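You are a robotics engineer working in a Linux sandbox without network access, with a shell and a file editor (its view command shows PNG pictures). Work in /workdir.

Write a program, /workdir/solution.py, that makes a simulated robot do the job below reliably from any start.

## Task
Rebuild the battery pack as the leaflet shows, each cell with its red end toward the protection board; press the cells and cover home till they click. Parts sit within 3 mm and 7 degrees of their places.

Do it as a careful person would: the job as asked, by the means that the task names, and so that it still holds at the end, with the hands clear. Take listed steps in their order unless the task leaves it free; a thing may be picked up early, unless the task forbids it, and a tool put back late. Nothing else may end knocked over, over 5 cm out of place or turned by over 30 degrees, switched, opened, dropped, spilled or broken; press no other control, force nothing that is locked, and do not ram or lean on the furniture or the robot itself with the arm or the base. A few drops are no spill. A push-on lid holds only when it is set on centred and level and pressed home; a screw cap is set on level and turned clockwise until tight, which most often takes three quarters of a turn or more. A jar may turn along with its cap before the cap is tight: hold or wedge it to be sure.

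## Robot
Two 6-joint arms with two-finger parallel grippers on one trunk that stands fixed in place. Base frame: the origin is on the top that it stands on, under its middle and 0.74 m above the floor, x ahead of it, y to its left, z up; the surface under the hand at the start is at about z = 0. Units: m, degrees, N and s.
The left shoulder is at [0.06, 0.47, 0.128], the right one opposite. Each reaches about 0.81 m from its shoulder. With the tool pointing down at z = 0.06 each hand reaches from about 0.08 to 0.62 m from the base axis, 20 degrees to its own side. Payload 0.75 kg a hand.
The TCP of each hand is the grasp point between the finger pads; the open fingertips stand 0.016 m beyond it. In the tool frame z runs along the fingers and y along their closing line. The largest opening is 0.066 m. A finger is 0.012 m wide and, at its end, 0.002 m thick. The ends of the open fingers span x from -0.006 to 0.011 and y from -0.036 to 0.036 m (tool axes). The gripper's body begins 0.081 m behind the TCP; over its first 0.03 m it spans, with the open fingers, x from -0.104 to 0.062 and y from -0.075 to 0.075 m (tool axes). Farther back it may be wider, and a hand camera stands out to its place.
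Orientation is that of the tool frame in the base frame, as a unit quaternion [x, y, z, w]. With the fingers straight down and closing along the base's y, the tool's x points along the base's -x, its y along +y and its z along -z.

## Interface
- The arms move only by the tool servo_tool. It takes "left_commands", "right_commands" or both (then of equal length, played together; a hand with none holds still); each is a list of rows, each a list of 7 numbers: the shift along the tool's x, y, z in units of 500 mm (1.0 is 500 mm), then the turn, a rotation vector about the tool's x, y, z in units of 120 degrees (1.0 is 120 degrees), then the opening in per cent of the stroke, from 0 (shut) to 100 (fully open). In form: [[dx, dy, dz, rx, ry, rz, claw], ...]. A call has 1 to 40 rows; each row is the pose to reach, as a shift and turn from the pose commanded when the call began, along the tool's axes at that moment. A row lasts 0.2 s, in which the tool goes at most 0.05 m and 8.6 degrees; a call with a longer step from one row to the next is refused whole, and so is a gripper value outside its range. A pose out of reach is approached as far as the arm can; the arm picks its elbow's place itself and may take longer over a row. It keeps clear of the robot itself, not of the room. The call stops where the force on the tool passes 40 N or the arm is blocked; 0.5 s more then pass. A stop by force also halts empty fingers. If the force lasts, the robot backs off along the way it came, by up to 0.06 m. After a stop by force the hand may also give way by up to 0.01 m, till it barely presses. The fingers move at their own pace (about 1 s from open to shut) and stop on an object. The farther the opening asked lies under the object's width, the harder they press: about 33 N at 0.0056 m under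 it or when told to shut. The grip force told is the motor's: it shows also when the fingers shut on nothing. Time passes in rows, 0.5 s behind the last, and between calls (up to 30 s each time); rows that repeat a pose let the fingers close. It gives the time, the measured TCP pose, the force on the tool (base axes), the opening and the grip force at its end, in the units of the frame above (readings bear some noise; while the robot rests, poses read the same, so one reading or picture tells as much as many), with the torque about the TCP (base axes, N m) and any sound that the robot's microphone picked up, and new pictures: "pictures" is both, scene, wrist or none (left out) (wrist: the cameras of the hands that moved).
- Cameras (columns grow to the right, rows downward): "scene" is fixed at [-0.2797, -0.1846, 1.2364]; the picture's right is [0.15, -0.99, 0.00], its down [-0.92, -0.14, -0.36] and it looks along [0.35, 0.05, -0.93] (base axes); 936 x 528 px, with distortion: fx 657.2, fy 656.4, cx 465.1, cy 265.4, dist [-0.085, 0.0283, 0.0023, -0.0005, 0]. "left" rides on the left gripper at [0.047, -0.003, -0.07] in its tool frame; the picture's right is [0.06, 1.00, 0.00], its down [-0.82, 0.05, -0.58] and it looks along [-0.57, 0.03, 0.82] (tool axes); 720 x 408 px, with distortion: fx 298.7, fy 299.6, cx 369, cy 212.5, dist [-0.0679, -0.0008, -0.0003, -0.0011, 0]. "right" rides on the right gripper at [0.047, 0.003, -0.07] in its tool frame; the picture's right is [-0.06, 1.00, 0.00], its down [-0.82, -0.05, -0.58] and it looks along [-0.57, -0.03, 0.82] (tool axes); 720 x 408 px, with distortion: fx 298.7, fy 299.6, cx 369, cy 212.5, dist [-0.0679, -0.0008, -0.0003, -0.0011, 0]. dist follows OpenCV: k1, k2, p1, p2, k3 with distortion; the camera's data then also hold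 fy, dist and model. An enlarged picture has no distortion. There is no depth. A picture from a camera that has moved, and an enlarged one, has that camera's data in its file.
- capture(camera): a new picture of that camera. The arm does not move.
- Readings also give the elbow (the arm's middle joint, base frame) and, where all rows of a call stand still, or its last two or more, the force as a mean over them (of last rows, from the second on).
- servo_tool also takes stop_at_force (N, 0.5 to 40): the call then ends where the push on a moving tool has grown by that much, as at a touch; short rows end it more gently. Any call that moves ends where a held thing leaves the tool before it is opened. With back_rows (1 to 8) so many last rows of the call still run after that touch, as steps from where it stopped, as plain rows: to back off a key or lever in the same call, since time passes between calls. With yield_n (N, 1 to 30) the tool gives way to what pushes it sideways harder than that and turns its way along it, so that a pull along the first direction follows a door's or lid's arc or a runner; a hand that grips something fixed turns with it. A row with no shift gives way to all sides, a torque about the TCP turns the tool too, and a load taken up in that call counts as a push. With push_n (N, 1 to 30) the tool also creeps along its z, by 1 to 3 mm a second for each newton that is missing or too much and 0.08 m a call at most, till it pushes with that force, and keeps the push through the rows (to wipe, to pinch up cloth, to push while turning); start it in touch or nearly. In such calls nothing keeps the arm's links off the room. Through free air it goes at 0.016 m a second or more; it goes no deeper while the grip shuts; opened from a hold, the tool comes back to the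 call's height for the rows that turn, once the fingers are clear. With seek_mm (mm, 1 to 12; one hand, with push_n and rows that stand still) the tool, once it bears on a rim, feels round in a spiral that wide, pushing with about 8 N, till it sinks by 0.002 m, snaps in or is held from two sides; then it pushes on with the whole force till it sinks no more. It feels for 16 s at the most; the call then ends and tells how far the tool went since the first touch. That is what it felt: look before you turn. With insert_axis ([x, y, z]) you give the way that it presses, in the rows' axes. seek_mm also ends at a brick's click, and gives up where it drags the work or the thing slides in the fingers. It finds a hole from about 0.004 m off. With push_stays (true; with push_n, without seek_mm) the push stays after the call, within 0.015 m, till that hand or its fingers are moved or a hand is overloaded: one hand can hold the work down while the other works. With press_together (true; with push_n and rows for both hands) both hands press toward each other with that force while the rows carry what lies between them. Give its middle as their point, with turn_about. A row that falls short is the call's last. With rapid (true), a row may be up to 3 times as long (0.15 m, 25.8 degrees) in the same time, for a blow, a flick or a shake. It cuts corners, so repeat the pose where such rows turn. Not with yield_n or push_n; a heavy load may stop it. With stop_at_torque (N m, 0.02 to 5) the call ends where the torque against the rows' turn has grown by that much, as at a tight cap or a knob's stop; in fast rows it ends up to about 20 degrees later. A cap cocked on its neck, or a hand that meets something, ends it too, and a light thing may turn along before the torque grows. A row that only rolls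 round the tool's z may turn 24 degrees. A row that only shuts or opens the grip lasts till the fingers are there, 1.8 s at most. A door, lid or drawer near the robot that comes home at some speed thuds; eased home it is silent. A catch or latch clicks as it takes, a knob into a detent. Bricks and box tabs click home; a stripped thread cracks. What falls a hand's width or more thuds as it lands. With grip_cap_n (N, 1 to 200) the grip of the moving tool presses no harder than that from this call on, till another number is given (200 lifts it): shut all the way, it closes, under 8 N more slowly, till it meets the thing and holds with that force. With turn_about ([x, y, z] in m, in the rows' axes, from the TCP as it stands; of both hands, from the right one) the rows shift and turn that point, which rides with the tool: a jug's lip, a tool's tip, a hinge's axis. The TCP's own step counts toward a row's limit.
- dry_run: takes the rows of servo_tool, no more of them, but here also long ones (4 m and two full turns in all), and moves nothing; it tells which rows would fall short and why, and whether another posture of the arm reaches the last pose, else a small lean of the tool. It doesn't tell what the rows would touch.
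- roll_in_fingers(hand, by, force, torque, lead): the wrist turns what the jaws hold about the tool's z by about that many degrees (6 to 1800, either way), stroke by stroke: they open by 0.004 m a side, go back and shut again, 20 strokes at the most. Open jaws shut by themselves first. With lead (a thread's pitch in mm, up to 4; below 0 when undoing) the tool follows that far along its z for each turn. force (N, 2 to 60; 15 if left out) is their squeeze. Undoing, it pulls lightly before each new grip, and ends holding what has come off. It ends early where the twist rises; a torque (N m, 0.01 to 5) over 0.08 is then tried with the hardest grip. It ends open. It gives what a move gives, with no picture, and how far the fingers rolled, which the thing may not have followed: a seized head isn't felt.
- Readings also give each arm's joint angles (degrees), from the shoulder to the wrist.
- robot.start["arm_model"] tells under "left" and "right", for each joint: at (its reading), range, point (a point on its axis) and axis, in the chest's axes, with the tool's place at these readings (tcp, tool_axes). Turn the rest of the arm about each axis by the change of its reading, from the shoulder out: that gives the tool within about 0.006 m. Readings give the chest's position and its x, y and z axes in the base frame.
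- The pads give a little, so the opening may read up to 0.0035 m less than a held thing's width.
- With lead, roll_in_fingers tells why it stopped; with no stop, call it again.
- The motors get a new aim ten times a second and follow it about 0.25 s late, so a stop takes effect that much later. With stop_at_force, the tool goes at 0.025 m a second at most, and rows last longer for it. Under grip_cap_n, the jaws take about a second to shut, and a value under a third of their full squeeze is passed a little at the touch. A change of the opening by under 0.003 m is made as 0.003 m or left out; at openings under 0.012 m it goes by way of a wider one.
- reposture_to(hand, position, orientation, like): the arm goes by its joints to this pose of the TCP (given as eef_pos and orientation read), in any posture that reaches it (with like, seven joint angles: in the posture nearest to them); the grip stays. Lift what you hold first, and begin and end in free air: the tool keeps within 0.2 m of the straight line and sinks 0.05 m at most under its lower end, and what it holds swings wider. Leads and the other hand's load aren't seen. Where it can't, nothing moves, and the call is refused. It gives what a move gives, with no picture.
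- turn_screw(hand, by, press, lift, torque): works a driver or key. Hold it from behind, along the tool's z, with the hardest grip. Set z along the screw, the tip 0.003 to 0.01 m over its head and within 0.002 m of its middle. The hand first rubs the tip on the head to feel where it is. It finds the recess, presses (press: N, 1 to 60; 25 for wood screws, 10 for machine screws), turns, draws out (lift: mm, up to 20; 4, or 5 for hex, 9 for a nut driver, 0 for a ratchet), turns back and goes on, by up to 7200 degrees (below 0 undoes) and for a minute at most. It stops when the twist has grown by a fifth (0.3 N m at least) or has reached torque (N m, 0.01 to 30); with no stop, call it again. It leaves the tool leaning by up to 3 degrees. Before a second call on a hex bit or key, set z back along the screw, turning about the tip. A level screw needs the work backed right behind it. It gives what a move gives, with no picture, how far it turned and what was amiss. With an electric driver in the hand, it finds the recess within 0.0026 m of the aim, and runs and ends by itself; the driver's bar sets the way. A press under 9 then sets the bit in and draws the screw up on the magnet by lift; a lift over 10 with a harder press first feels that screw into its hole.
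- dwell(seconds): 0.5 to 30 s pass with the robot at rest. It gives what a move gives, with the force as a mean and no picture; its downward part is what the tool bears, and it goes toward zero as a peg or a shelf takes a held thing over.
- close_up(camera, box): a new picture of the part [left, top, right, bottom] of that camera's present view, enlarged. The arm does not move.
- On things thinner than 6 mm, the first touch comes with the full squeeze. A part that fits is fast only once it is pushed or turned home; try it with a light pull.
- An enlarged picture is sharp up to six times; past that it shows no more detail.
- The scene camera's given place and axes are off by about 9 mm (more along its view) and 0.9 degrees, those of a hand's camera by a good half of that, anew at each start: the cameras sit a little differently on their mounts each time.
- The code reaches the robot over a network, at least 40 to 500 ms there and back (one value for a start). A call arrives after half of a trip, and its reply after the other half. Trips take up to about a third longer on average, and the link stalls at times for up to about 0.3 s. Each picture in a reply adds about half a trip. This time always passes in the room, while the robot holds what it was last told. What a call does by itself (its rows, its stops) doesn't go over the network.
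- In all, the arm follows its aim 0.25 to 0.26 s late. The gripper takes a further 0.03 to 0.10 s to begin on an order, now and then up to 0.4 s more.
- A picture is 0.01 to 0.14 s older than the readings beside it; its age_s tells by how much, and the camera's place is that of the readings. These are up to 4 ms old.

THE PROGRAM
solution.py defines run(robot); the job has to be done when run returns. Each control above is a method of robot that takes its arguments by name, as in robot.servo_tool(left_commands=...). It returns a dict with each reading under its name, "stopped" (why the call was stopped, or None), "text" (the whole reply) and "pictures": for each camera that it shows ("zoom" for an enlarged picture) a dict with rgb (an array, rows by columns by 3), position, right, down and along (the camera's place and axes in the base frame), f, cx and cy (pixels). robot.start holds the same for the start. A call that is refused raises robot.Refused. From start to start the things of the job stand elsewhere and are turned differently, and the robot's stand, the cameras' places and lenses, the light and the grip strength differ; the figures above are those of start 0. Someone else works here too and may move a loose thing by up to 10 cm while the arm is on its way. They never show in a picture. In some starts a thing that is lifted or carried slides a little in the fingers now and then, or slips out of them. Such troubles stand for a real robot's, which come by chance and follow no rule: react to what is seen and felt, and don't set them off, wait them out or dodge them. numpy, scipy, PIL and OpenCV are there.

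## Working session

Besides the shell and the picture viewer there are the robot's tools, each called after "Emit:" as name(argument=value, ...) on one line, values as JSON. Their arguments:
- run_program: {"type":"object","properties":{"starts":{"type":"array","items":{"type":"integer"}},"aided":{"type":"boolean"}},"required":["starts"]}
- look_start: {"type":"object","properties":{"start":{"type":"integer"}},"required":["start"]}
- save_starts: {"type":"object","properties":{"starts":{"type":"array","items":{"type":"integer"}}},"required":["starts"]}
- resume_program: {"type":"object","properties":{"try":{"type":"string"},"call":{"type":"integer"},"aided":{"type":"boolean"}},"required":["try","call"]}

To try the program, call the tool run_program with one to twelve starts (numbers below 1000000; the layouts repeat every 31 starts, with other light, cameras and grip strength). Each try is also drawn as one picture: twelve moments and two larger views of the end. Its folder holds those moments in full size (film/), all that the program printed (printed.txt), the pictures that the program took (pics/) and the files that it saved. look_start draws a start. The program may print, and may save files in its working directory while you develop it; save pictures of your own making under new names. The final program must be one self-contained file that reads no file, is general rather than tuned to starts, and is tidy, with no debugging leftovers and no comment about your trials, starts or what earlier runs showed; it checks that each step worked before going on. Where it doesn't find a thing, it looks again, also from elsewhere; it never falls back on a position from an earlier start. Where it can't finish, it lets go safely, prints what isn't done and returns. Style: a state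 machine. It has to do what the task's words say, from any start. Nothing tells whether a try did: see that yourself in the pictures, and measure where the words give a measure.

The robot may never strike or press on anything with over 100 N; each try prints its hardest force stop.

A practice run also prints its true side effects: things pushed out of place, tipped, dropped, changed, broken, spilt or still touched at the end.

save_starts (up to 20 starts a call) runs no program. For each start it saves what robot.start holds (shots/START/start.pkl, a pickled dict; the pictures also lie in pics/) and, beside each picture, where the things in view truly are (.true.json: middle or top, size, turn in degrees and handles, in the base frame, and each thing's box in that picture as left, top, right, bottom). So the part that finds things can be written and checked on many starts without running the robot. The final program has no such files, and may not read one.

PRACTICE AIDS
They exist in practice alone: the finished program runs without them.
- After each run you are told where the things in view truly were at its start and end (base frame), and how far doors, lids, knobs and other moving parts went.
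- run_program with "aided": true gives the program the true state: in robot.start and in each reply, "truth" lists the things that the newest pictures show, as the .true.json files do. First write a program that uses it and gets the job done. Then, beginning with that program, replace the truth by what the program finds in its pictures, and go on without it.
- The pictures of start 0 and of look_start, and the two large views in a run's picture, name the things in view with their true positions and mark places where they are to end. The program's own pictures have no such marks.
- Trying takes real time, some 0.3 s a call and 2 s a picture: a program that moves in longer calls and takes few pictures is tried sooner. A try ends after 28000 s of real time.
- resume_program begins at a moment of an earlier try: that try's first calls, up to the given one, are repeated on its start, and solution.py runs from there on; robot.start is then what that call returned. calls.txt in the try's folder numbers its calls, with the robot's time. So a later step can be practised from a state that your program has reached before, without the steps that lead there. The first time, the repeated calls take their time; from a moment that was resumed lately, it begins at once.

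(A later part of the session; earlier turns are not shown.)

```bash
cd /workdir; cat src/50_plan.py src/60_sight.py
```

```text
# ---------------------------------------------------------------- choosing grips, ways into seats, and routes

HOVER = 42.0  # the hand looks at a part from this far before it takes hold
LIFT = 45.0
SLACK = 7.0  # by how much the fingers open wider than a part
SHALLOWEST = 9  # by how much a grip may stay short of its full depth
FAR = 15.0  # clearances count up to here
RELAY = 40.0  # the cost of putting a part down on its way, to take a better hold


def grips(width, height, depth, offsets, pitches, yaws=(0, 180), twists=(0,), cost=0.0):
    """Ways to take hold of a part. Fingers that come with a twist turn it on the table as they shut."""
    return [(hand((offset, 0, height), yaw + twist, pitch) @ pose((0, 0, depth)),
             hand((offset, 0, height), yaw, pitch) @ pose((0, 0, depth)), width, twist, cost + (offset / 10) ** 2 + abs(twist))
            for yaw, twist, pitch, offset in product(yaws, twists, pitches, offsets)]


class Kind:
    """A sort of part: its looks, its bulk, the height of its origin as it lies, and the ways to take hold of it.
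    For each there is the tool's pose in the part's frame before the fingers shut ('grips') and after ('holds').
    It may be set down at any of its 'rolls'; for a round part they are all the same."""

    def __init__(self, name, solids, bulk, rest, options, rolls=(0,), is_round=False):
        self.name, self.solids, self.bulk, self.rest, self.round = name, solids, bulk, rest, is_round
        self.grips, self.holds, self.widths, self.twists, self.costs = map(np.array, zip(*options))
        self.openings = np.clip(self.widths + SLACK + 0.6 * np.abs(self.twists), 22, STROKE)
        self.rolls = np.array([pose(axes=turn(EX, roll)) for roll in rolls])
        self.leans = self.rolls if is_round else np.eye(4)[None]
        self.points = np.vstack([np.linspace(a, b, int(np.linalg.norm(b - a) / 12) + 2)
                                 for solid in bulk for a, b in solid.corners[solid.all_edges()]])


GENTLE, ANY = range(-40, 41, 8), range(-56, 57, 4)
STEEP = [pitch for pitch in ANY if abs(pitch) >= 32]
CELLS = Kind("cell", CELL, [rod([(-32.5, 9.4), (32.5, 9.4)], sides=8)], 9.1,
             grips(18, 0, 7, (0, -8, 8, -16, 16, -24, 24), GENTLE)
             + grips(18, 0, 7, (0, -20, 20), STEEP, twists=(0, -20, 20, -40, 40), cost=6), range(-54, 55, 6), True)
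PCBS = Kind("protection board", PCB, PCB[:2], 0.0,
            grips(9, 9, 0, (0,), ANY) + grips(22, 9, 0, (0,), ANY, (-90, 90), cost=2)
            + grips(9, 11, 0, (0,), ANY, twists=(-15, 15, -30, 30, -45, 45))
            + grips(22, 13, 3, (0,), np.outer(SIDES, range(60, 81, 4)).ravel(), (-90, 90), cost=2), (0, -18, 18, -34, 34))
COVERS = Kind("cover", COVER, COVER[:1], 0.0, grips(58, 6, 0, (0, -12, 12, -24, 24, -40, 40), GENTLE))


class Part:
    def __init__(self, kind, T):
        self.kind, self.T = kind, unrolled(T) if kind.round else T

    def bulk(self):
        return [solid.at(self.T) for solid in self.kind.bulk]

    def astray(self):
        """Whether the part lies on the shell."""
        return any(floor(point) > BOARD_TOP for point in move(self.T, self.kind.points))


def unrolled(T, up=EZ):
    """A round part's pose, turned about its x so that its z points up as far as it can."""
    across = unit(np.cross(up, T[:3, 0]))
    return pose(T[:3, 3], np.c_[T[:3, 0], across, np.cross(T[:3, 0], across)])


class Seat:
    """A place for a part. Each of its ways is a row of the part's poses: it hovers at the first, and is in free air
    for the first 'free' of them. Laid in, it stands no more than 'proud' above its pose; pressed, it has a 'top'."""

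    def __init__(self, name, kind, stage, poses, ways, free, proud, top=None):
        self.name, self.kind, self.stage, self.poses, self.ways = name, kind, stage, poses, np.array(ways)
        self.free, self.proud, self.top = free, proud, top
        self.filled, self.clicked, self.tries, self.presses = False, False, 0, 0

    def holds(self, T, across=2.5, height=2.5, angle=4.5):
        """Whether a part at a pose, if any, lies in the seat."""
        if T is None:
            return False
        T = Part(self.kind, T).T
        shift = T[:3, 3] - self.poses[0][:3, 3]
        return np.hypot(*shift[:2]) < across and shift[2] < height and min(gap(T, home)[1] for home in self.poses) < angle


def straight_ways(poses, heights):
    return [[raised(T, height) for height in heights] for T in poses]


def cell_ways(x, y):
    """A cell goes in with one end low, is slid till that end meets its contact, and is then laid level."""
    steps = ((-2.5, 57, 10), (-2.5, 47, 10), (-2.5, 37.5, 10), (5.5, 37.5, 10), (5.5, 33.5, 3), (4, 30.5, 0), (1, 27, 0))
    return [[pose((x + end * shift, y, z), turn(EY, end * slope) @ turn(EX, lean)) for shift, z, slope in steps]
            for end in SIDES for lean in range(-24, 25, 6)]


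def leaflet_seats():
    """The seats in the leaflet's order: the board, the far row of cells, the near row, the cover."""
    pegs, lid = [pose((104.1, 0, 18), turn(EZ, side * 90)) for side in SIDES], [pose((0, 0, 19))]
    cells = [Seat(f"cell {k + 1} of the {row} row", CELLS, stage, [pose((x, y, 26))], cell_ways(x, y), 3, 8.0, 33.0)
             for stage, row, y in ((1, "far", ROW_Y), (2, "near", -ROW_Y)) for k, x in enumerate(SLOT_X)]
    return [Seat("protection board", PCBS, 0, pegs, straight_ways(pegs, (26, 11, 8, -3)), 3, 3.5), *cells,
            Seat("cover", COVERS, 3, lid, straight_ways(lid, (36, 22, 14, 9, -3)), 4, 3.5, 37.5)]


def floor(place):
    """The height at which things lie at a place: in the shell, on the kit board or on the table."""
    x, y = np.abs(place[:2])
    return 21.0 if x < 121 and y < 29 else BOARD_TOP if x < 220 and y < 120 else 0.0


def clearance(solids, poses, points):
    """For each of an array of poses, how near the points that ride on it come to any of the solids."""
    flat = poses.reshape(-1, 4, 4).astype(np.float32)
    placed = points.astype(np.float32) @ flat[:, :3, :3].transpose(0, 2, 1) + flat[:, None, :3, 3]
    placed = np.ascontiguousarray(placed.reshape(-1, 3).T)
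    least = np.full(placed.shape[1], FAR)
    low, high = placed.min(1, initial=1e9), placed.max(1, initial=-1e9)
    for solid in solids:
        start, end = solid.corners.min(0) - FAR, solid.corners.max(0) + FAR
        if (start < high).all() and (end > low).all():
            near = np.flatnonzero(placed[2] < end[2])
            near = near[((placed[:, near].T > start) & (placed[:, near].T < end)).all(1)]
            least[near] = np.minimum(least[near], solid.depth(placed[:, near].T))
    return least.reshape(len(flat), len(points)).min(1).reshape(poses.shape[:-2])


def tilt(poses):
    return np.degrees(np.arccos(np.clip(-poses[..., 2, 2], -1, 1)))


def crowding(room, comfort, least):
    """The cost of a clearance."""
    return np.where(room > least, 6 * np.maximum(1 - room / comfort, 0) ** 2, np.inf)


class Bench:
    """What stands where, and what the hands can do about it."""

    def __init__(self, arms):
        self.arms, self.seats, self.loose, self.fixtures = arms, leaflet_seats(), [], {}
        self.barred = []

    def placed(self):
        return [Part(seat.kind, seat.poses[0]) for seat in self.seats if seat.filled]

    def pack(self):
        """The looks of the shell with all that it holds."""
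        return SHELL + [solid.at(part.T) for part in self.placed() for solid in part.kind.solids]

    def in_place(self, kind, T, camera):
        """Whether what a camera shows at a pose is a part that is in its seat already, seen at a wrong distance."""
        return any(seat.filled and seat.kind is kind and seat.holds(toward(camera[:3, 3], T, seat.poses[0][2, 3]), 5, 1, 12)
                   for seat in self.seats)

    def wanted(self, kind):
        return sum(seat.kind is kind and not seat.filled for seat in self.seats)

    def firm(self):
        """What a hand must never touch on its way."""
        parts = [solid for part in self.placed() for solid in part.bulk()]
        return parts + self.fixtures.get("leaflet", LEAFLET_ZONE) + UPRIGHTS + [solid.at(self.arms[0].base) for solid in ROBOT]

    def yielding(self, but=None):
        """What a finger may edge aside a little, where there is no other way to a part."""
        return [solid for part in self.loose if part is not but for solid in part.bulk()] + self.fixtures.get("tray", [])

    def obstacles(self, but=None):
        return self.firm() + self.yielding(but)

    def strain(self, arm, poses):
        """The cost of poses that stretch the arm, bring a joint near its end, or are like one that it would not reach."""
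        q = arm.solve(poses)
        room = arm.chain.room(q)
        for owner, T in self.barred:
            if owner is arm:
                room[np.abs((poses - T)[..., :3, :] * (60, 60, 60, 1)).max((-1, -2)) < 10] = 0
        return np.where(room > 1, np.maximum(3 - room, 0) ** 2 + np.maximum(3 - q[..., 2] / 20, 0) ** 2, np.inf)

    def grasps(self, part):
        """The tool's poses for each lean and grip of a part, and what they cost each arm."""
        kind = part.kind
        poses = part.T @ kind.leans[:, None] @ kind.grips
        course = np.array([poses, poses @ pose((0, 0, -HOVER)), raised(poses, LIFT)])
        reached = np.isfinite([self.strain(arm, course).max(0) for arm in self.arms]).any(0)
        allowed = reached & (tilt(poses) < 58) & ~((kind.twists != 0) & part.astray())
        cost = np.where(allowed, (tilt(poses) / 15) ** 2 + kind.costs, np.inf)
        for width, opening in set(zip(kind.widths, kind.openings)):
            mine = np.isfinite(cost) & (kind.widths == width) & (kind.openings == opening)
            opened = hand_points(opening)
            inner = fingertip_points(width, width + 3)
            outer = np.vstack([fingertip_points(opening, opening + SLACK), opened[8:24] + (0, 0, 2)])
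            chosen, back = poses[mine], np.zeros(mine.sum())
            for _ in range(SHALLOWEST + 1):
                blocked = (clearance(GROUND, chosen, inner) < 0.3) | (clearance(GROUND, raised(chosen, 3), outer) < 0)
                chosen[blocked] = chosen[blocked] @ pose((0, 0, -1))
                back += blocked
            extra = np.where(back > SHALLOWEST, np.inf, back ** 2 / 6 + 5 * np.maximum(back - 5, 0))
            sound = np.isfinite(extra)
            for solids, points, comfort, least in ((self.firm(), opened, 6, -1), (self.yielding(part), opened, 6, -9),
                                                   (GROUND, opened[24:], 3, -1)):
                extra[sound] += crowding(clearance(solids, chosen[sound], points), comfort, least)
            poses[mine] = chosen
            cost[mine] += extra
        course = np.array([poses, poses @ pose((0, 0, -HOVER)), raised(poses, LIFT)])
        return poses, {arm: cost + self.strain(arm, course).max(0) for arm in self.arms}

    def layings(self, seat, holds, widths, but=None):
        """What each way into a seat costs each arm, for each of some poses of the tool in the part's frame."""
        course = seat.ways[:, None, [0, 2, -1]] @ holds[:, None]
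        cost = (tilt(course).max(-1) / 12) ** 2
        for width in set(widths):
            mine = (widths == width) & (cost < 20)
            room = clearance(self.obstacles(but), raised(course[mine][:, -1], 2), hand_points(min(width + 5, STROKE)))
            cost[mine] += crowding(room, 2, -1)
        cost[cost >= 20] = np.inf
        return {arm: cost + self.strain(arm, course).max(-1) for arm in self.arms}

    def best(self, part, grasps, seat, layings):
        """The cheapest plan for one part and one seat."""
        poses, costs = grasps
        plans = []
        for arm in self.arms:
            total = costs[arm] + np.minimum(layings[arm].min(0), RELAY)
            lean, grip = np.unravel_index(total.argmin(), total.shape)
            plans.append(Plan(total[lean, grip], arm, part, seat, poses[lean, grip], grip))
        return min(plans, key=lambda plan: plan.cost)

    def ready(self, seat):
        """Whether it is a seat's turn, and nothing lies in the way."""
        due = all(other.filled for other in self.seats if other.stage < seat.stage)
        return due and not any(part.astray() for part in self.loose)

    def plans(self):
        """Shares the loose parts out among the empty seats; gives the plans for the next stage, the best first.
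        A part that lies astray on the shell goes before all others."""
        astray = [part for part in self.loose if part.astray()][:1]
        first = next(seat for seat in self.seats if not seat.filled and all(seat.kind is part.kind for part in astray))
        kind, last = first.kind, first.stage if astray else np.inf
        seats = [seat for seat in self.seats if seat.kind is kind and not seat.filled and seat.stage <= last]
        grasps = {part: self.grasps(part) for part in astray or self.loose if part.kind is kind}
        layings = {seat: self.layings(seat, kind.holds, kind.widths, *astray) for seat in seats}
        table = [[self.best(part, grasps[part], seat, layings[seat]) for seat in seats] for part in grasps]
        costs = np.reshape([min(plan.cost, 100) * (1.05 if plan.seat.stage == first.stage else 1)
                            for row in table for plan in row], (-1, len(seats)))
        shared = [table[row][column] for row, column in zip(*linear_sum_assignment(costs))]
        return sorted((plan for plan in shared if plan.seat.stage == first.stage), key=lambda plan: plan.cost)

    def replan(self, plan):
        """The best plan for the same part and seat, now that the part is known better; a grip like the last is favoured."""
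        poses, costs = self.grasps(plan.part)
        change = np.abs((poses - plan.grasp)[..., :3, :] * (60, 60, 60, 1)).max((-1, -2))
        costs = {arm: cost + np.minimum(change / 12, 2) + 2 * (arm is not plan.arm) for arm, cost in costs.items()}
        kind = plan.part.kind
        return self.best(plan.part, (poses, costs), plan.seat, self.layings(plan.seat, kind.holds, kind.widths, plan.part))

    def cheapest(self, poses, costs, opening, arms):
        """Of some poses of an empty hand, the best one that is clear, and the arm for it."""
        room = clearance(self.obstacles() + GROUND, poses, hand_points(opening))
        totals = np.array([costs + crowding(room, FAR, 5) + self.strain(arm, poses) + 2 * arm.parked for arm in arms])
        number, index = np.unravel_index(totals.argmin(), totals.shape)
        return (arms[number], poses[index]) if np.isfinite(totals.min()) else (None, None)

    def vantage(self, point, distance):
        """An arm and a pose from which its camera sees a point from above, clear of the fingers."""
        poses = np.array([hand((0, 0, 0), *angles) for angles in product(range(0, 360, 45), *[range(-30, 31, 15)] * 2)])
        cameras = poses @ self.arms[0].mount
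        rays = cameras[:, :3, :3] @ unit((0, -0.3, 1))
        poses[:, :3, 3] += point - distance * rays - cameras[:, :3, 3]
        return self.cheapest(poses, (tilt(poses) / 20) ** 2 + 12 * (1 + rays[:, 2]), STROKE, self.arms)

    def resting_place(self, plan, hold):
        """The held part's pose at a free, flat spot from which one of the hands can bring it to its seat."""
        kind = plan.part.kind
        spots = np.array([pose((x, y, kind.rest + floor((x, y))), turn(EZ, yaw))
                          for x, y, yaw in product(range(-280, 301, 30), range(-200, 101, 30), range(0, 360, 45))])
        flat = np.array([len({floor(corner) for corner in move(T, kind.bulk[0].corners)}) == 1 for T in spots])
        spots = spots[flat & (clearance(GROUND, raised(spots, 2), kind.points) > 1)
                      & (clearance(self.obstacles(), spots, kind.points) > 12)]
        central = kind.costs == 0
        layings = self.layings(plan.seat, kind.grips[central], kind.widths[central])
        again = spots[:, None] @ kind.grips[central]
        onward = np.min([self.strain(arm, again) + (tilt(again) / 15) ** 2 + layings[arm].min(0) for arm in self.arms],
                        (0, 2))
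        poses = spots[:, None] @ kind.rolls
        cost = (np.minimum(onward, RELAY) + np.linalg.norm((spots - plan.arm.tool())[:, :3, 3], axis=1) / 100)[:, None]
        cost = cost + (tilt(poses @ hold) / 15) ** 2 + self.strain(plan.arm, poses @ hold)
        cost += self.strain(plan.arm, raised(poses @ hold, LIFT)) + (0 if kind.round else 60 * kind.rolls[:, 1, 2] ** 2)
        sound, points = np.isfinite(cost), hand_points(min(plan.width + SLACK, STROKE))
        cost[sound] += (crowding(clearance(self.obstacles(), poses[sound] @ hold, points), 10, 3)
                        + crowding(clearance(GROUND, poses[sound] @ hold, points), 1, -2.5))
        return poses.reshape(-1, 4, 4)[cost.argmin()] if np.isfinite(cost.min(initial=np.inf)) else None

    def route(self, arm, goal, load):
        """Joint angles on the way to a posture: even in the joints, bowed up or aside as far as it takes to be clear."""
        solids = self.obstacles() + GROUND
        points = np.vstack([hand_points(max(arm.width, arm.opening)), load])
        shares = np.linspace(0, 1, 49)
        even = arm.tool(arm.q + shares[:, None] * (goal - arm.q))
        need = min(10, *clearance(solids, even[[0, -1]], points)) - 1
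        bow = np.sin(np.minimum(2 * np.minimum(shares, 1 - shares) / 0.6, 1) * np.pi / 2)
        best = (min(need, 0), None)
        for aside, up in sorted(product((0, -30, 30, -70, 70, -120), (0, 12, 25, 45, 80, 130)), key=np.linalg.norm):
            poses = even.copy()
            poses[:, 1:3, 3] += np.outer(bow, (aside, up))
            path = arm.solve(poses)
            reached = arm.chain.room(path).min() > min(0.3, *arm.chain.room(path[[0, -1]])) - 0.01
            if reached and np.abs(np.diff(path, axis=0)).max() < 20:
                room = clearance(solids, poses, points).min()
                if room > need:
                    return path
                best = max(best, (room, path), key=lambda option: option[0])
        return best[1]


class Plan:
    """An arm takes a part at a pose of the tool, with one of its kind's grips, and brings it to a seat."""

    def __init__(self, cost, arm, part, seat, grasp, grip):
        self.cost, self.arm, self.part, self.seat, self.grasp = cost, arm, part, seat, grasp
        self.width, self.twist, self.opening = part.kind.widths[grip], part.kind.twists[grip], part.kind.openings[grip]
        self.misses = 0


# ---------------------------------------------------------------- recognising things

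TABLE = ((-340, 400), (-330, 240))
# For each kind: the grain of the search in mm, its step in degrees, and how much of the outlines of its
# first two solids has to be found.
SEARCH = {CELLS: (2.0, 10, (0.5, 0.5)), COVERS: (4.0, 4, (0.65, 0.5)), PCBS: (1.5, 10, (0.65, 0.3))}
ON_SIDE = pose((0, 0, 9), turn(EX, -104.4))  # how the protection board may lie after a fall


def surround(T, solids, margin):
    """The corners of a box round a shape at a pose."""
    corners = np.vstack([solid.corners for solid in solids])
    return move(T, block(*np.c_[corners.min(0) - (margin, margin, 0), corners.max(0) + (margin, margin, 0)]).corners)


def area_corners(area):
    return block(*area, (0, 40)).corners


def toward(eye, T, height):
    """A pose, moved along the line of sight to another height."""
    return pose((eye - T[:3, 3]) * (height - T[2, 3]) / (eye[2] - T[2, 3])) @ T


def convincing(fit, kind):
    return fit.whole(0.5, 16) and all(fit.good(least, 8, fit.owner == k) for k, least in enumerate(SEARCH[kind][2]))


def find_shell(view, camera, pack, area, facing):
    """The shell's pose in an area of the frame in which the camera is given, or None."""
    fits = [fit_outline(view, pack + [KIT_BOARD], inv(camera) @ T, [10, 10, 8, 0.7, 0.7, 4], [6, 4, 3, 2], spacing=3)
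            for _, T in hunt(view, camera, JIG, area, 0, 3.0, facing + np.arange(-15, 16, 3), 3)]
    fits = [fit for fit in fits if fit.good(0.6, 40, fit.owner < len(pack))]
    return camera @ max(fits, key=lambda fit: fit.support).T if fits else None


def find_fixture(view, camera, solids, area, blinds=()):
    """The pose of a large thing that stands in an area of the table, or None."""
    T = inv(camera) @ pose((*np.mean(area, 1), 0))
    T = slide(view, solids, T, np.ptp(area, axis=1) / 2, np.arange(-9, 9.1, 1.5), pitch=3, blockers=blinds)
    fit = fit_outline(view, solids, T, [5, 5, 0.5, 0.1, 0.1, 2], [6, 4, 3], blinds, spacing=3)
    return camera @ fit.T if fit.good(0.38) else None


def find_parts(view, camera, kind, area, blinds=(), depth=1.0, fallen=False):
    """The parts of a kind that a picture shows in an area, the surest first; 'depth' is the doubt about their height."""
    grain, angle, _ = SEARCH[kind]
    eye, found = camera[:3, 3], []
    for stance in [pose((0, 0, kind.rest))] + [ON_SIDE] * (fallen and kind is PCBS):
        height, attitude = stance[2, 3], pose(axes=stance[:3, :3])
        solids = [solid.at(attitude) for solid in kind.solids]
        for score, T in hunt(view, camera, solids[:2], area, height + 3, grain, np.arange(0, 360, angle), 12):
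            T = inv(camera) @ toward(eye, T, height + floor(T[:3, 3]))
            fit = fit_outline(view, solids, T, [6, 6, depth, 0.5, depth, 6], [6, 4, 3, 2, 1.5], blinds, spacing=2)
            if convincing(fit, kind):
                found.append((score * fit.support ** 3, Part(kind, camera @ fit.T @ attitude)))
    return [part for _, part in sorted(found, key=lambda pair: -pair[0])]


def best_fit(fits):
    """The pose that the best of some fits gives, if it is good enough; no more are made after a very good one."""
    best = None
    for fit in fits:
        if fit.whole(best.support if best else 0.6):
            best = fit
        if fit.whole(0.75):
            break
    return best and best.T


def refine_part(view, camera, part, blinds):
    """A part's pose from a close picture, or None if it isn't near where it was thought to be.
    It may lie higher or lower, and lean on something; against dark things only the cover's label shows."""
    kind, level = part.kind, raised(flattened(part.T), part.T[2, 3])
    doubt = [6, 6, 6, 0.5 if kind.round else 6, 6, 6]
    slopes = [turn(EY, side * 9) for side in SIDES] + [turn(EX, side * 18) for side in SIDES if not kind.round]
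    guesses = [(None, lifts) for lifts in ((-4, 0, 4), (8, 12, 16, 20), (-8, -12))] + [(axes, (-4, 0, 4, 8)) for axes in slopes]

    def attempt(axes, lifts, solids):
        attitude = pose(axes=axes) @ inv(level) @ part.T
        T = slide(view, [solid.at(attitude) for solid in solids], inv(camera) @ level, (12, 12), (-8, -4, 0, 4, 8), lifts,
                  2, blinds)
        return fit_outline(view, solids, T @ attitude, doubt, [4, 3, 2, 1, 1, 0.7], blinds, spacing=3)

    looks = (COVER, COVER[1:]) if kind is COVERS else (kind.solids,)
    T = best_fit(attempt(*guess, solids) for guess in guesses for solids in looks)
    if T is None:
        return None
    T, eye = camera @ T, camera[:3, 3]
    return toward(eye, T, max(T[2, 3], kind.rest + min(floor(T[:3, 3]), BOARD_TOP)))


def refine_held(view, arm, kind, held):
    """A held part's pose in the tool's frame, where it may have slid or swung between the fingers; or None."""
    blinds, doubt = arm.blinds(), [4, 2, 4, 0.5 if kind.round else 4, 6, 3]
    swung = [inv(arm.mount) @ pose(TIP, turn(EY, swing)) @ pose(-TIP) @ held for swing in (0, -12, 12, -25, 25)]
    starts = chain(swung[:1], (slide(view, kind.solids, T, (24, 2), (0,), (-8, -4, 0, 4), 2, blinds) for T in swung))
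    T = best_fit(fit_outline(view, kind.solids, T, doubt, [3, 2, 1.5, 1, 0.7], blinds, spacing=3) for T in starts)
    return None if T is None else arm.mount @ T


def fit_shell(view, arm, solids, search, load=()):
    """The shell in a hand's picture, looked for up to 'search' mm from where the arm's readings put it."""
    camera, blinds = arm.camera(), arm.blinds() + list(load)
    ray = camera[:3, :3] @ (0, -0.4, 1)
    pivot = np.array([np.clip(camera[0, 3] + ray[0] * (15 - camera[2, 3]) / ray[2], -110, 110), 0, 15])
    if not search:
        return fit_outline(view, solids, inv(camera), [2] * 3 + [0.6] * 3, [3, 2, 1.5, 1, 1], blinds, pivot)
    T = slide(view, solids, inv(camera), (search, search), (-4, 0, 4), np.linspace(-1, 1, 5) * min(search / 2, 16), 3.0,
              blinds, pivot)
    return fit_outline(view, solids, T, [15] * 3 + [5] * 3, [8, 8, 6, 4, 2, 1, 1], blinds, pivot, 5)


def fit_fingertips(views, arm):
    """The fingers in the camera's frame. They are what stays dark in all of some pictures."""
    solids, first = fingers(arm.width), views[0]
    view = View(np.max([view.rgb for view in views], 0), first.f, first.centre, first.told)
    starts = [slide(view, solids, pose((0, 0, depth)) @ inv(arm.told_mount), (13.5, 13.5), pitch=1.5, pivot=TIP)
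              for depth in range(-24, 33, 4)]
    fits = [fit_outline(view, solids, T, [5] * 3 + [0.5] * 3, [3, 2, 1, 0.7], pivot=TIP, spacing=2) for T in starts]
    return max(fits, key=lambda fit: fit.support)


def find_seated(view, camera, seat, blinds):
    """The pose of a part that a picture shows in a seat, the right way round, or None."""
    fit = fit_outline(view, seat.kind.solids, inv(camera) @ seat.poses[0], [2] * 6, [2, 1.5, 1, 1], blinds, spacing=2)
    return camera @ fit.T if fit.whole(0.68) else None
```

```bash
cd /workdir; cat src/70_job.py
```

```text
# ---------------------------------------------------------------- the job, as a state machine

SHELL_AREA = ((100, 450), (-220, 220))  # in the base frame
# What else stands on the table: the shape that is looked for, the shape that is kept clear of, and where to look.
FIXTURES = {"leaflet": (LEAFLET_FACE, LEAFLET, ((-120, 150), (110, 230))), "tray": (TRAY[:1], TRAY, ((-470, -340), (10, 200)))}
# Views of the shell for calibrating: fingertips' x and height, yaw, pitch and lean, mirrored for the left arm.
CALIBRATION_VIEWS = ((70, 95, 0, 0, 0), (70, 60, 0, 0, -15), (20, 55, 0, -18, 0), (95, 60, 0, 12, 8),
                     (30, 60, 180, 0, 0), (60, 80, 180, 10, 12), (50, 70, 45, 0, 0))
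PUSHES = (9, 15, 21, 28, 35, 42)  # newtons, asked one after the other till the click
MOST_TRIES, MOST_MISSES, MOST_SEARCHES, MOST_REFUSALS = 12, 3, 3, 4


class Job:
    """Each state is a method that returns the next state, or None at the end."""

    def __init__(self, robot):
        self.robot = robot
        self.arms = [Arm(robot, side) for side in ("right", "left")]
        self.bench = Bench(self.arms)
        self.told_scene = View.of(robot.start["pictures"]["scene"]).told
        self.calibration = None
        self.scene = None  # the scene camera's pose, if that camera shows the shell
        self.uncalibrated = list(self.arms)
        self.ghosts = []  # parts that the scene camera showed, but that a hand's camera didn't find
        self.plan = self.way = None
        self.seat = None  # the seat that is being pressed or checked
        self.doubtful = []  # seats that wait to be checked
        self.inspected = False
        self.hold = None  # the tool's pose in the frame of the part that it holds
        self.shell, self.witness = np.eye(4), None  # the shell's pose as it was last seen, and by which arm
        self.searches = self.refusals = 0
        self.trouble = None

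    def run(self):
        state = self.begin
        while state is not None:
            try:
                state = state()
            except self.robot.Refused:
                self.refusals += 1
                if self.refusals > 2 * MOST_REFUSALS:
                    state = self.report
                elif self.refusals > MOST_REFUSALS or self.calibration is None:
                    state = self.give_up("the robot refused its orders")
                else:
                    state = self.recover

    # ------------------------------------------------------------ moving about

    def parking(self, arm):
        """Where a hand waits: to its own side, and farther ahead where the scene camera has to look past its elbow."""
        ahead = 410 if -arm.sign * self.told_scene[1, 3] > 450 else 270
        return arm.base @ pose((ahead, -arm.sign * 480, 250), DOWN)

    def route(self, arm, T):
        load = np.zeros((0, 3))
        if self.hold is not None and arm is self.plan.arm:
            load = move(inv(self.hold), self.plan.part.kind.points)
        return self.bench.route(arm, arm.solve(T), load)

    def park(self, *arms):
        for arm in arms:
            if not arm.parked:
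                arm.opening = STROKE if arm.width > STROKE - 2 else arm.opening
                path = self.route(arm, self.parking(arm))
                arm.parked = path is not None and arm.sweep(path)
        return all(arm.parked for arm in arms)

    def travel(self, arm, T, then=()):
        """Takes a hand to a pose, if the robot will let it go there and on through further poses."""
        if not self.park(*[other for other in self.arms if other is not arm]):
            return False
        path = self.route(arm, T)
        if path is None or not arm.reaches(np.vstack([path, *[arm.solve(further) for further in then]])):
            self.bench.barred.append((arm, T))
            return False
        arm.parked = False
        return arm.sweep(path)

    def holding(self):
        return self.hold is not None and -4.5 < self.plan.arm.width - self.plan.width < 1.5

    def let_go(self):
        """Opens the fingers a little and takes them up and away."""
        arm, self.hold = self.plan.arm, None
        arm.grip(min(max(self.plan.width, arm.width) + SLACK, STROKE))
        arm.glide(raised(arm.tool(), 30))

    def look_at(self, point, distance, frame=None):
        """Brings a hand's camera over a point; gives the arm and its picture."""
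        arm, T = self.bench.vantage(np.array(point, float), distance)
        if arm is not None:
            arm.opening = STROKE
        return (arm, arm.look(frame)) if arm is not None and self.travel(arm, T) else (None, None)

    # ------------------------------------------------------------ finding out where things are

    def begin(self):
        """Takes both hands out of the view and finds the shell, which all other places are measured from."""
        for arm in self.arms:
            arm.parked = arm.glide(self.parking(arm), pace=25)
        for margin in (150, 400):
            frame = move(inv(self.told_scene), area_corners(np.add(SHELL_AREA, (-margin, margin))))
            shell = find_shell(close_up(self.robot, "scene", frame), self.told_scene, SHELL, SHELL_AREA, -90)
            if shell is not None:
                self.scene = inv(shell) @ self.told_scene
                self.calibration = Calibration(self.arms, inv(flattened(shell)))
                return self.survey
        return self.scout

    def scout(self):
        """The scene camera doesn't show the shell: the hands look for it, and will do all the looking from then on."""
        for y, arm in product((200, 80), self.arms):
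            arm.glide(pose((200, -arm.sign * y, 250), DOWN), pace=25)
            view = arm.look()
            arm.parked = arm.glide(self.parking(arm), pace=25)
            shell = find_shell(view, view.told, SHELL, SHELL_AREA, -90)
            if shell is not None:
                self.calibration = Calibration(self.arms, inv(flattened(shell)))
                return self.calibrate
        return self.give_up("the shell was not found")

    def note(self, view, camera, area, blinds=(), depth=1.0, ghosts=()):
        """Adds the missing parts that a picture shows to those known."""
        for kind in filter(self.missing, SEARCH):
            for part in find_parts(view, camera, kind, area, blinds, depth, fallen=self.plan is not None):
                taken = [solid for other in self.bench.loose + self.bench.placed()
                         if other.kind is kind or kind is PCBS for solid in other.bulk()]
                taken += [solid for solids in self.bench.fixtures.values() for solid in solids]
                column = part.T[:3, 3] + np.outer(np.arange(-10, 11, 5), EZ)
                known = any(solid.depth(column).min() < 0 for solid in taken) or self.bench.in_place(kind, part.T, camera)
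                false = any(ghost.kind is kind and gap(ghost.T, part.T)[0] < 5 for ghost in ghosts)
                if self.missing(kind) and not known and not false:
                    self.bench.loose.append(part)

    def note_fixtures(self, view, camera, blinds=()):
        for name, (face, solids, area) in FIXTURES.items():
            T = None if name in self.bench.fixtures else find_fixture(view, camera, face, area, blinds)
            if T is not None:
                self.bench.fixtures[name] = [solid.at(T) for solid in solids]

    def keep_centred(self, shell, tolerance):
        """If the shell has been shifted, measures all places from it anew. Gives its pose after that."""
        if shell is None or np.abs(move(shell, JIG[0].corners) - JIG[0].corners)[:, :2].max() < tolerance:
            return shell
        back = inv(flattened(shell))
        self.scene = None if self.scene is None else back @ self.scene
        self.calibration.rebase(back)
        for part in self.bench.loose:
            part.T = part.T if part.astray() else back @ part.T
        self.bench.fixtures = {name: [solid.at(back) for solid in solids] for name, solids in self.bench.fixtures.items()}
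        return back @ shell

    def missing(self, kind):
        return self.bench.wanted(kind) - sum(part.kind is kind for part in self.bench.loose)

    def survey(self):
        """Finds the leaflet, the tray and the loose parts with the scene camera."""
        self.bench.loose = []
        if self.scene is None:
            return self.calibrate if self.uncalibrated else self.search
        self.park(*self.arms)
        if len(self.bench.fixtures) < len(FIXTURES):
            frame = np.vstack([move(pose((*np.mean(area, 1), 0)), surround(np.eye(4), solids, 60))
                               for _, solids, area in FIXTURES.values()])
            self.note_fixtures(close_up(self.robot, "scene", move(inv(self.scene), frame)), self.scene)
        view = close_up(self.robot, "scene", move(inv(self.scene), area_corners(TABLE)))
        self.keep_centred(find_shell(view, self.scene, self.bench.pack(), ((-130, 130), (-130, 130)), 0), 8)
        self.note(view, self.scene, TABLE, ghosts=self.ghosts)
        return self.calibrate if self.uncalibrated else self.search

    def calibrate(self):
        """Lets one hand look at the shell from several sides, to learn where its fingers and camera truly are."""
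        arm, views = self.uncalibrated[0], []
        arm.opening = STROKE
        for x, z, yaw, pitch, lean in CALIBRATION_VIEWS:
            shifts = np.arange(-30, 121, 15)
            poses = np.array([hand((arm.sign * (x + shift), 0, z), yaw + 90 - 90 * arm.sign, pitch, arm.sign * lean + more)
                              for more in (0, -10 * arm.sign, 10 * arm.sign) for shift in shifts])
            costs = np.concatenate([(shifts / 30) ** 2 + extra for extra in (0, 3, 3)])
            _, T = self.bench.cheapest(poses, costs, STROKE, [arm])
            if self.calibration.sure(arm) or T is None or not self.travel(arm, T):
                continue
            views.append(arm.look())
            self.calibration.add_tip(arm, fit_fingertips(views, arm))
            fit = fit_shell(views[-1], arm, SHELL, 12 if self.calibration.count(arm) else 54)
            if fit.good(0.6, 150):
                self.calibration.add(arm, fit)
        if self.calibration.count(arm) < 3 or arm not in self.calibration.tips:
            return self.give_up(f"the {arm.side} hand could not make out the shell")
        self.uncalibrated.pop(0)
        return self.calibrate if self.uncalibrated else self.search

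    def search(self):
        """Looks with the hands' cameras for things that the scene camera didn't show; for parts first round the mast."""
        for name, (_, _, area) in FIXTURES.items():
            arm, view = (None, None) if name in self.bench.fixtures else self.look_at((*np.mean(area, 1), 0), 350)
            if view is not None:
                self.note_fixtures(view, arm.camera(), arm.blinds())
        mast = self.arms[0].base[:2, 3]
        stations = product(*[np.arange(low + 70, high, 140) for low, high in TABLE])
        for x, y in sorted(stations, key=lambda station: np.linalg.norm(station - mast - (0, 100))):
            if not any(self.missing(kind) for kind in SEARCH):
                return self.choose
            arm, view = self.look_at((x, y, 10), 260)
            if view is not None:
                self.note(view, arm.camera(), ((x - 180, x + 180), (y - 180, y + 180)), arm.blinds(), 4.0)
        self.ghosts, self.searches = [], self.searches + 1
        return self.choose

    # ------------------------------------------------------------ bringing one part to its seat

    def choose(self):
        """Picks the next part, its seat, the arm and the grip."""
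        if self.doubtful:
            self.seat = self.doubtful.pop(0)
            self.seat.presses = 0
            return self.check
        if all(seat.filled for seat in self.bench.seats):
            return self.finish
        plans = self.bench.plans()
        if not plans:
            return self.survey if self.searches < MOST_SEARCHES else self.give_up("a part was not found")
        self.plan = plans[0]
        if not np.isfinite(self.plan.cost):
            return self.retry(self.plan.seat, self.reconsider)
        if self.plan.part.kind is COVERS and not self.plan.part.astray():
            return self.retry(self.plan.seat, self.take_aim if self.inspected else self.inspect)
        return self.retry(self.plan.seat, self.approach)

    def retry(self, seat, state):
        seat.tries += 1
        return state if seat.tries <= MOST_TRIES else self.give_up(f"the {seat.name} took too many tries")

    def reconsider(self):
        """No grip seems to work: measures the part closely, and gives the grips that failed another chance."""
        part, self.bench.barred = self.plan.part, []
        arm, view = self.look_at(part.T[:3, 3], 150, surround(part.T, part.kind.solids, 25))
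        if view is not None and not self.measure(view, arm, part):
            self.ghosts.append(part)
            return self.survey
        return self.choose

    def measure(self, view, arm, part):
        """Corrects a loose part's pose from a hand's picture; tells whether the picture shows it."""
        others = [solid.at(inv(arm.camera())) for solid in self.bench.obstacles(part)]
        T = refine_part(view, arm.camera(), part, arm.blinds() + others)
        found = T is not None and not self.bench.in_place(part.kind, T, arm.camera())
        if found:
            part.T = Part(part.kind, T).T
        return found

    def inspect(self):
        """Looks over all that the cover will hide; what doesn't clearly sit right is checked on its own."""
        arm = view = None
        for seat in self.bench.seats[:-1]:
            if view is None or not seat.holds(self.seated(view, arm, seat)):
                arm, view = self.look_at(seat.poses[0][:3, 3], 150)
                if view is not None and not (self.sight_shell(view, arm) and seat.holds(self.seated(view, arm, seat))):
                    self.doubtful.append(seat)
        self.inspected = True
        return self.choose

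    def take_aim(self):
        """Sights the shell with the empty hand, from where the cover will hide it."""
        plan, arm = self.plan, self.plan.arm
        arm.opening = STROKE
        there = self.travel(arm, plan.seat.ways[0, 0] @ inv(plan.part.T) @ plan.grasp)
        return self.approach if there and self.sight_shell(arm.look(), arm) else self.survey

    def examine(self, seat):
        """Looks closely at a seat; gives the pose of a part that lies in it or nearly so, or None."""
        part = Part(seat.kind, raised(seat.poses[0], 4))
        self.bench.loose.append(part)
        arm, view = self.look_at(part.T[:3, 3], 150, surround(part.T, seat.kind.solids, 25))
        self.bench.loose.remove(part)
        if view is None:
            return None
        self.sight_shell(view, arm, [solid.at(inv(arm.camera()) @ part.T) for solid in seat.kind.solids])
        T = self.seated(view, arm, seat)
        return T if seat.holds(T) else refine_part(view, inv(self.shell) @ arm.camera(), part, arm.blinds())

    def sight_shell(self, view, arm, load=()):
        """Notes where a hand's picture shows the shell; tells whether it does."""
        T = best_fit(fit_shell(view, arm, self.bench.pack(), search, load) for search in (0, 9, 30))
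        self.shell, self.witness = np.eye(4) if T is None else self.keep_centred(arm.camera() @ T, 4), arm
        return T is not None

    def seated(self, view, arm, seat):
        """The pose of a part that a hand's picture shows in a seat, or None."""
        return find_seated(view, inv(self.shell) @ arm.camera(), seat, arm.blinds())

    def approach(self):
        """Hovers over the part and measures it with the hand's camera."""
        arm, part = self.plan.arm, self.plan.part
        for _ in range(3):
            plan, hover = self.plan, self.plan.grasp @ pose((0, 0, -HOVER))
            arm.opening = min(plan.opening + 21, STROKE)
            if not self.travel(arm, hover, (plan.grasp, raised(plan.grasp, LIFT))):
                self.bench.barred.append((arm, plan.grasp))
                return self.choose
            if not self.measure(arm.look(surround(part.T, part.kind.solids, 14)), arm, part):
                self.bench.barred.append((arm, plan.grasp))
                return self.look_around
            self.plan = self.bench.replan(plan)
            distance, angle = gap(self.plan.grasp, plan.grasp)
            if not np.isfinite(self.plan.cost) or self.plan.arm is not arm:
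                break
            if distance < 18 and angle < 20:
                return self.grasp
        return self.choose

    def look_around(self):
        """The part isn't where it was: looks for it nearby, else over the whole table."""
        arm, lost = self.plan.arm, self.plan.part
        self.bench.loose.remove(lost)
        arm.opening = STROKE
        arm.glide(raised(arm.tool(), 40))
        area = lost.T[:2, 3:] + (-150, 150)
        self.note(arm.look(), arm.camera(), area, arm.blinds(), 6.0)
        if not self.missing(lost.kind):
            return self.choose
        self.ghosts.append(lost)
        return self.survey

    def grasp(self):
        """Closes the fingers on the part and lifts it."""
        plan, arm = self.plan, self.plan.arm
        near = plan.grasp @ pose((0, 0, -20))
        arm.opening = plan.opening
        arm.glide(near)
        arm.settle(near, 1.0, 1.5)
        arm.glide(plan.grasp, pace=5)
        if gap(arm.tool(), plan.grasp)[0] < 7:
            arm.settle(plan.grasp, 1.5, 1.0, 2, 2)
            if arm.bearing:
                arm.glide(raised(arm.tool(), arm.above(plan.grasp)))
            arm.grip(0)
            tip = move(arm.tool(), TIP)
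            held = inv(arm.tool()) @ pose(tip, turn(EZ, plan.twist)) @ pose(-tip) @ plan.part.T
            held[1, 3] = 0
            self.take(held)
        if not self.holding():
            self.bench.barred.append((arm, plan.grasp))
            self.let_go()
            return self.choose
        self.bench.loose.remove(plan.part)
        arm.glide(raised(arm.tool(), LIFT))
        return self.carry

    def take(self, held):
        self.hold = inv(unrolled(held, -EZ) if self.plan.part.kind.round else held)

    def best_way(self):
        plan = self.plan
        costs = self.bench.layings(plan.seat, self.hold[None], np.array([plan.width]))[plan.arm][:, 0]
        costs += [gap(plan.arm.tool(), way[0] @ self.hold)[1] / 90 for way in plan.seat.ways]
        return plan.seat.ways[costs.argmin()] if np.isfinite(costs.min()) and self.bench.ready(plan.seat) else None

    def carry(self):
        """Brings the part over its seat, and measures both the part in the fingers and the shell."""
        plan, arm, kind = self.plan, self.plan.arm, self.plan.part.kind
        for _ in range(3):
            self.way = self.best_way()
            if not self.holding() or self.way is None or not self.travel(arm, self.way[0] @ self.hold):
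                break
            view = arm.look(surround(arm.tool() @ inv(self.hold), kind.solids, 22))
            held = refine_held(view, arm, kind, inv(self.hold))
            if held is None:
                break
            self.take(held)
            load = [solid.at(inv(arm.mount) @ held) for solid in kind.solids]
            if not (kind is COVERS or self.sight_shell(view, arm, load) or self.sight_shell(arm.look(), arm, load)):
                break
            self.way = self.best_way()
            if self.way is not None and gap(arm.tool(), self.way[0] @ self.hold)[1] < 20:
                return self.lay
        return self.recover

    def lay(self):
        """Lowers the part into its seat and lets go."""
        seat, arm = self.plan.seat, self.plan.arm
        goals = self.shell @ self.way @ self.hold
        arm.clicked = False
        for goal in goals[1:seat.free]:
            arm.glide(goal, pace=4)
            arm.settle(goal, 0.7, 1.3, 0.6 if seat.kind is COVERS else 1.2, 4)
            if arm.bearing:
                return self.back_off
        arm.glide(*goals[seat.free:], pace=3)
        if not self.holding():
            return self.recover
        if (inv(self.shell) @ arm.tool() @ inv(self.hold) - seat.poses[0])[2, 3] > seat.proud:
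            return self.back_off
        self.let_go()
        self.seat, self.inspected = seat, seat.kind is COVERS
        seat.clicked, seat.presses = arm.clicked, 0
        return self.check if seat.top is None else self.press

    def press(self):
        """Pushes on the part with the fingertips, harder and harder till it clicks: on its middle, then toward its ends."""
        seat, worker = self.seat, self.witness
        opening, reach = (9, 15) if seat.kind.round else (20, 70)
        spot = seat.poses[0][:2, 3] + ((0, -reach, reach)[seat.presses], 0)
        seat.presses += 1
        angles = np.array(list(product((0, 180), (0, -8, 8, -16, 16), (0, -4, 4, -8, 8, -12, 12))))
        poses = np.array([hand((*spot, seat.top + 14), *each) for each in angles])
        costs = (angles[:, 1] / 8) ** 2 + (angles[:, 2] / 4) ** 2 + (poses[:, :3, 0] @ worker.tool()[:3, 0] < 0)
        arm, T = self.bench.cheapest(poses, costs, opening, self.arms)
        if arm is None:
            return self.check
        arm.opening, arm.clicked = opening, seat.clicked
        T = self.shell @ T if arm is worker else T
        if not self.travel(arm, T):
            return self.check
        arm.settle(T, 1.0, 2.0)
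        arm.glide(raised(T, -9.5), pace=3)
        sunk = arm.push(PUSHES, move(T, TIP)[2] - 12)
        arm.glide(raised(arm.tool(), 20))
        seat.clicked = arm.clicked
        seat.filled = seat.clicked and sunk
        return self.choose if seat.filled else self.check

    def check(self):
        """Looks whether the part sits in its seat. If it nearly does it is pressed again, else it counts as loose."""
        seat = self.seat
        T = self.examine(seat)
        seat.filled = seat.holds(T) and (seat.top is None or seat.clicked)
        if seat.filled:
            return self.choose
        if seat.top is not None and seat.presses < 3 and seat.holds(T, 4, 9, 9):
            return self.press
        if T is None:
            return self.survey
        self.bench.loose.append(Part(seat.kind, T))
        return self.choose

    # ------------------------------------------------------------ when something has gone amiss

    def back_off(self):
        """The part has met something on its way in: lifts it for another try or, after some, puts it down to see what."""
        plan = self.plan
        plan.arm.glide(raised(plan.arm.tool(), 25))
        plan.misses += 1
        if plan.misses < MOST_MISSES:
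            return self.retry(plan.seat, self.carry)
        self.doubtful.append(plan.seat)
        return self.recover

    def put_down(self):
        """Sets a part that is still in the fingers down on a free spot."""
        arm = self.plan.arm
        for _ in range(3):
            spot = self.bench.resting_place(self.plan, self.hold) if self.holding() else None
            if spot is not None and self.travel(arm, raised(spot, 30) @ self.hold):
                arm.glide(raised(spot, 9) @ self.hold)
                break
        if self.holding():
            points = move(arm.tool() @ inv(self.hold), self.plan.part.kind.points)
            arm.glide(raised(arm.tool(), floor(points.mean(0)) - points[:, 2].min()), pace=4)
        self.let_go()

    def recover(self):
        if self.hold is not None:
            self.put_down()
        return self.survey

    def give_up(self, trouble):
        self.trouble = trouble
        return self.finish

    def finish(self):
        """Lets go of everything and takes the hands away."""
        if self.hold is not None:
            self.put_down()
        if self.calibration is not None:
            self.park(*self.arms)
        return self.report

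    def report(self):
        left = [seat.name for seat in self.bench.seats if not seat.filled]
        print(f"Stopped because {self.trouble}. Not done: {', '.join(left)}." if left else "The pack is assembled.")


def run(robot):
    Job(robot).run()
```

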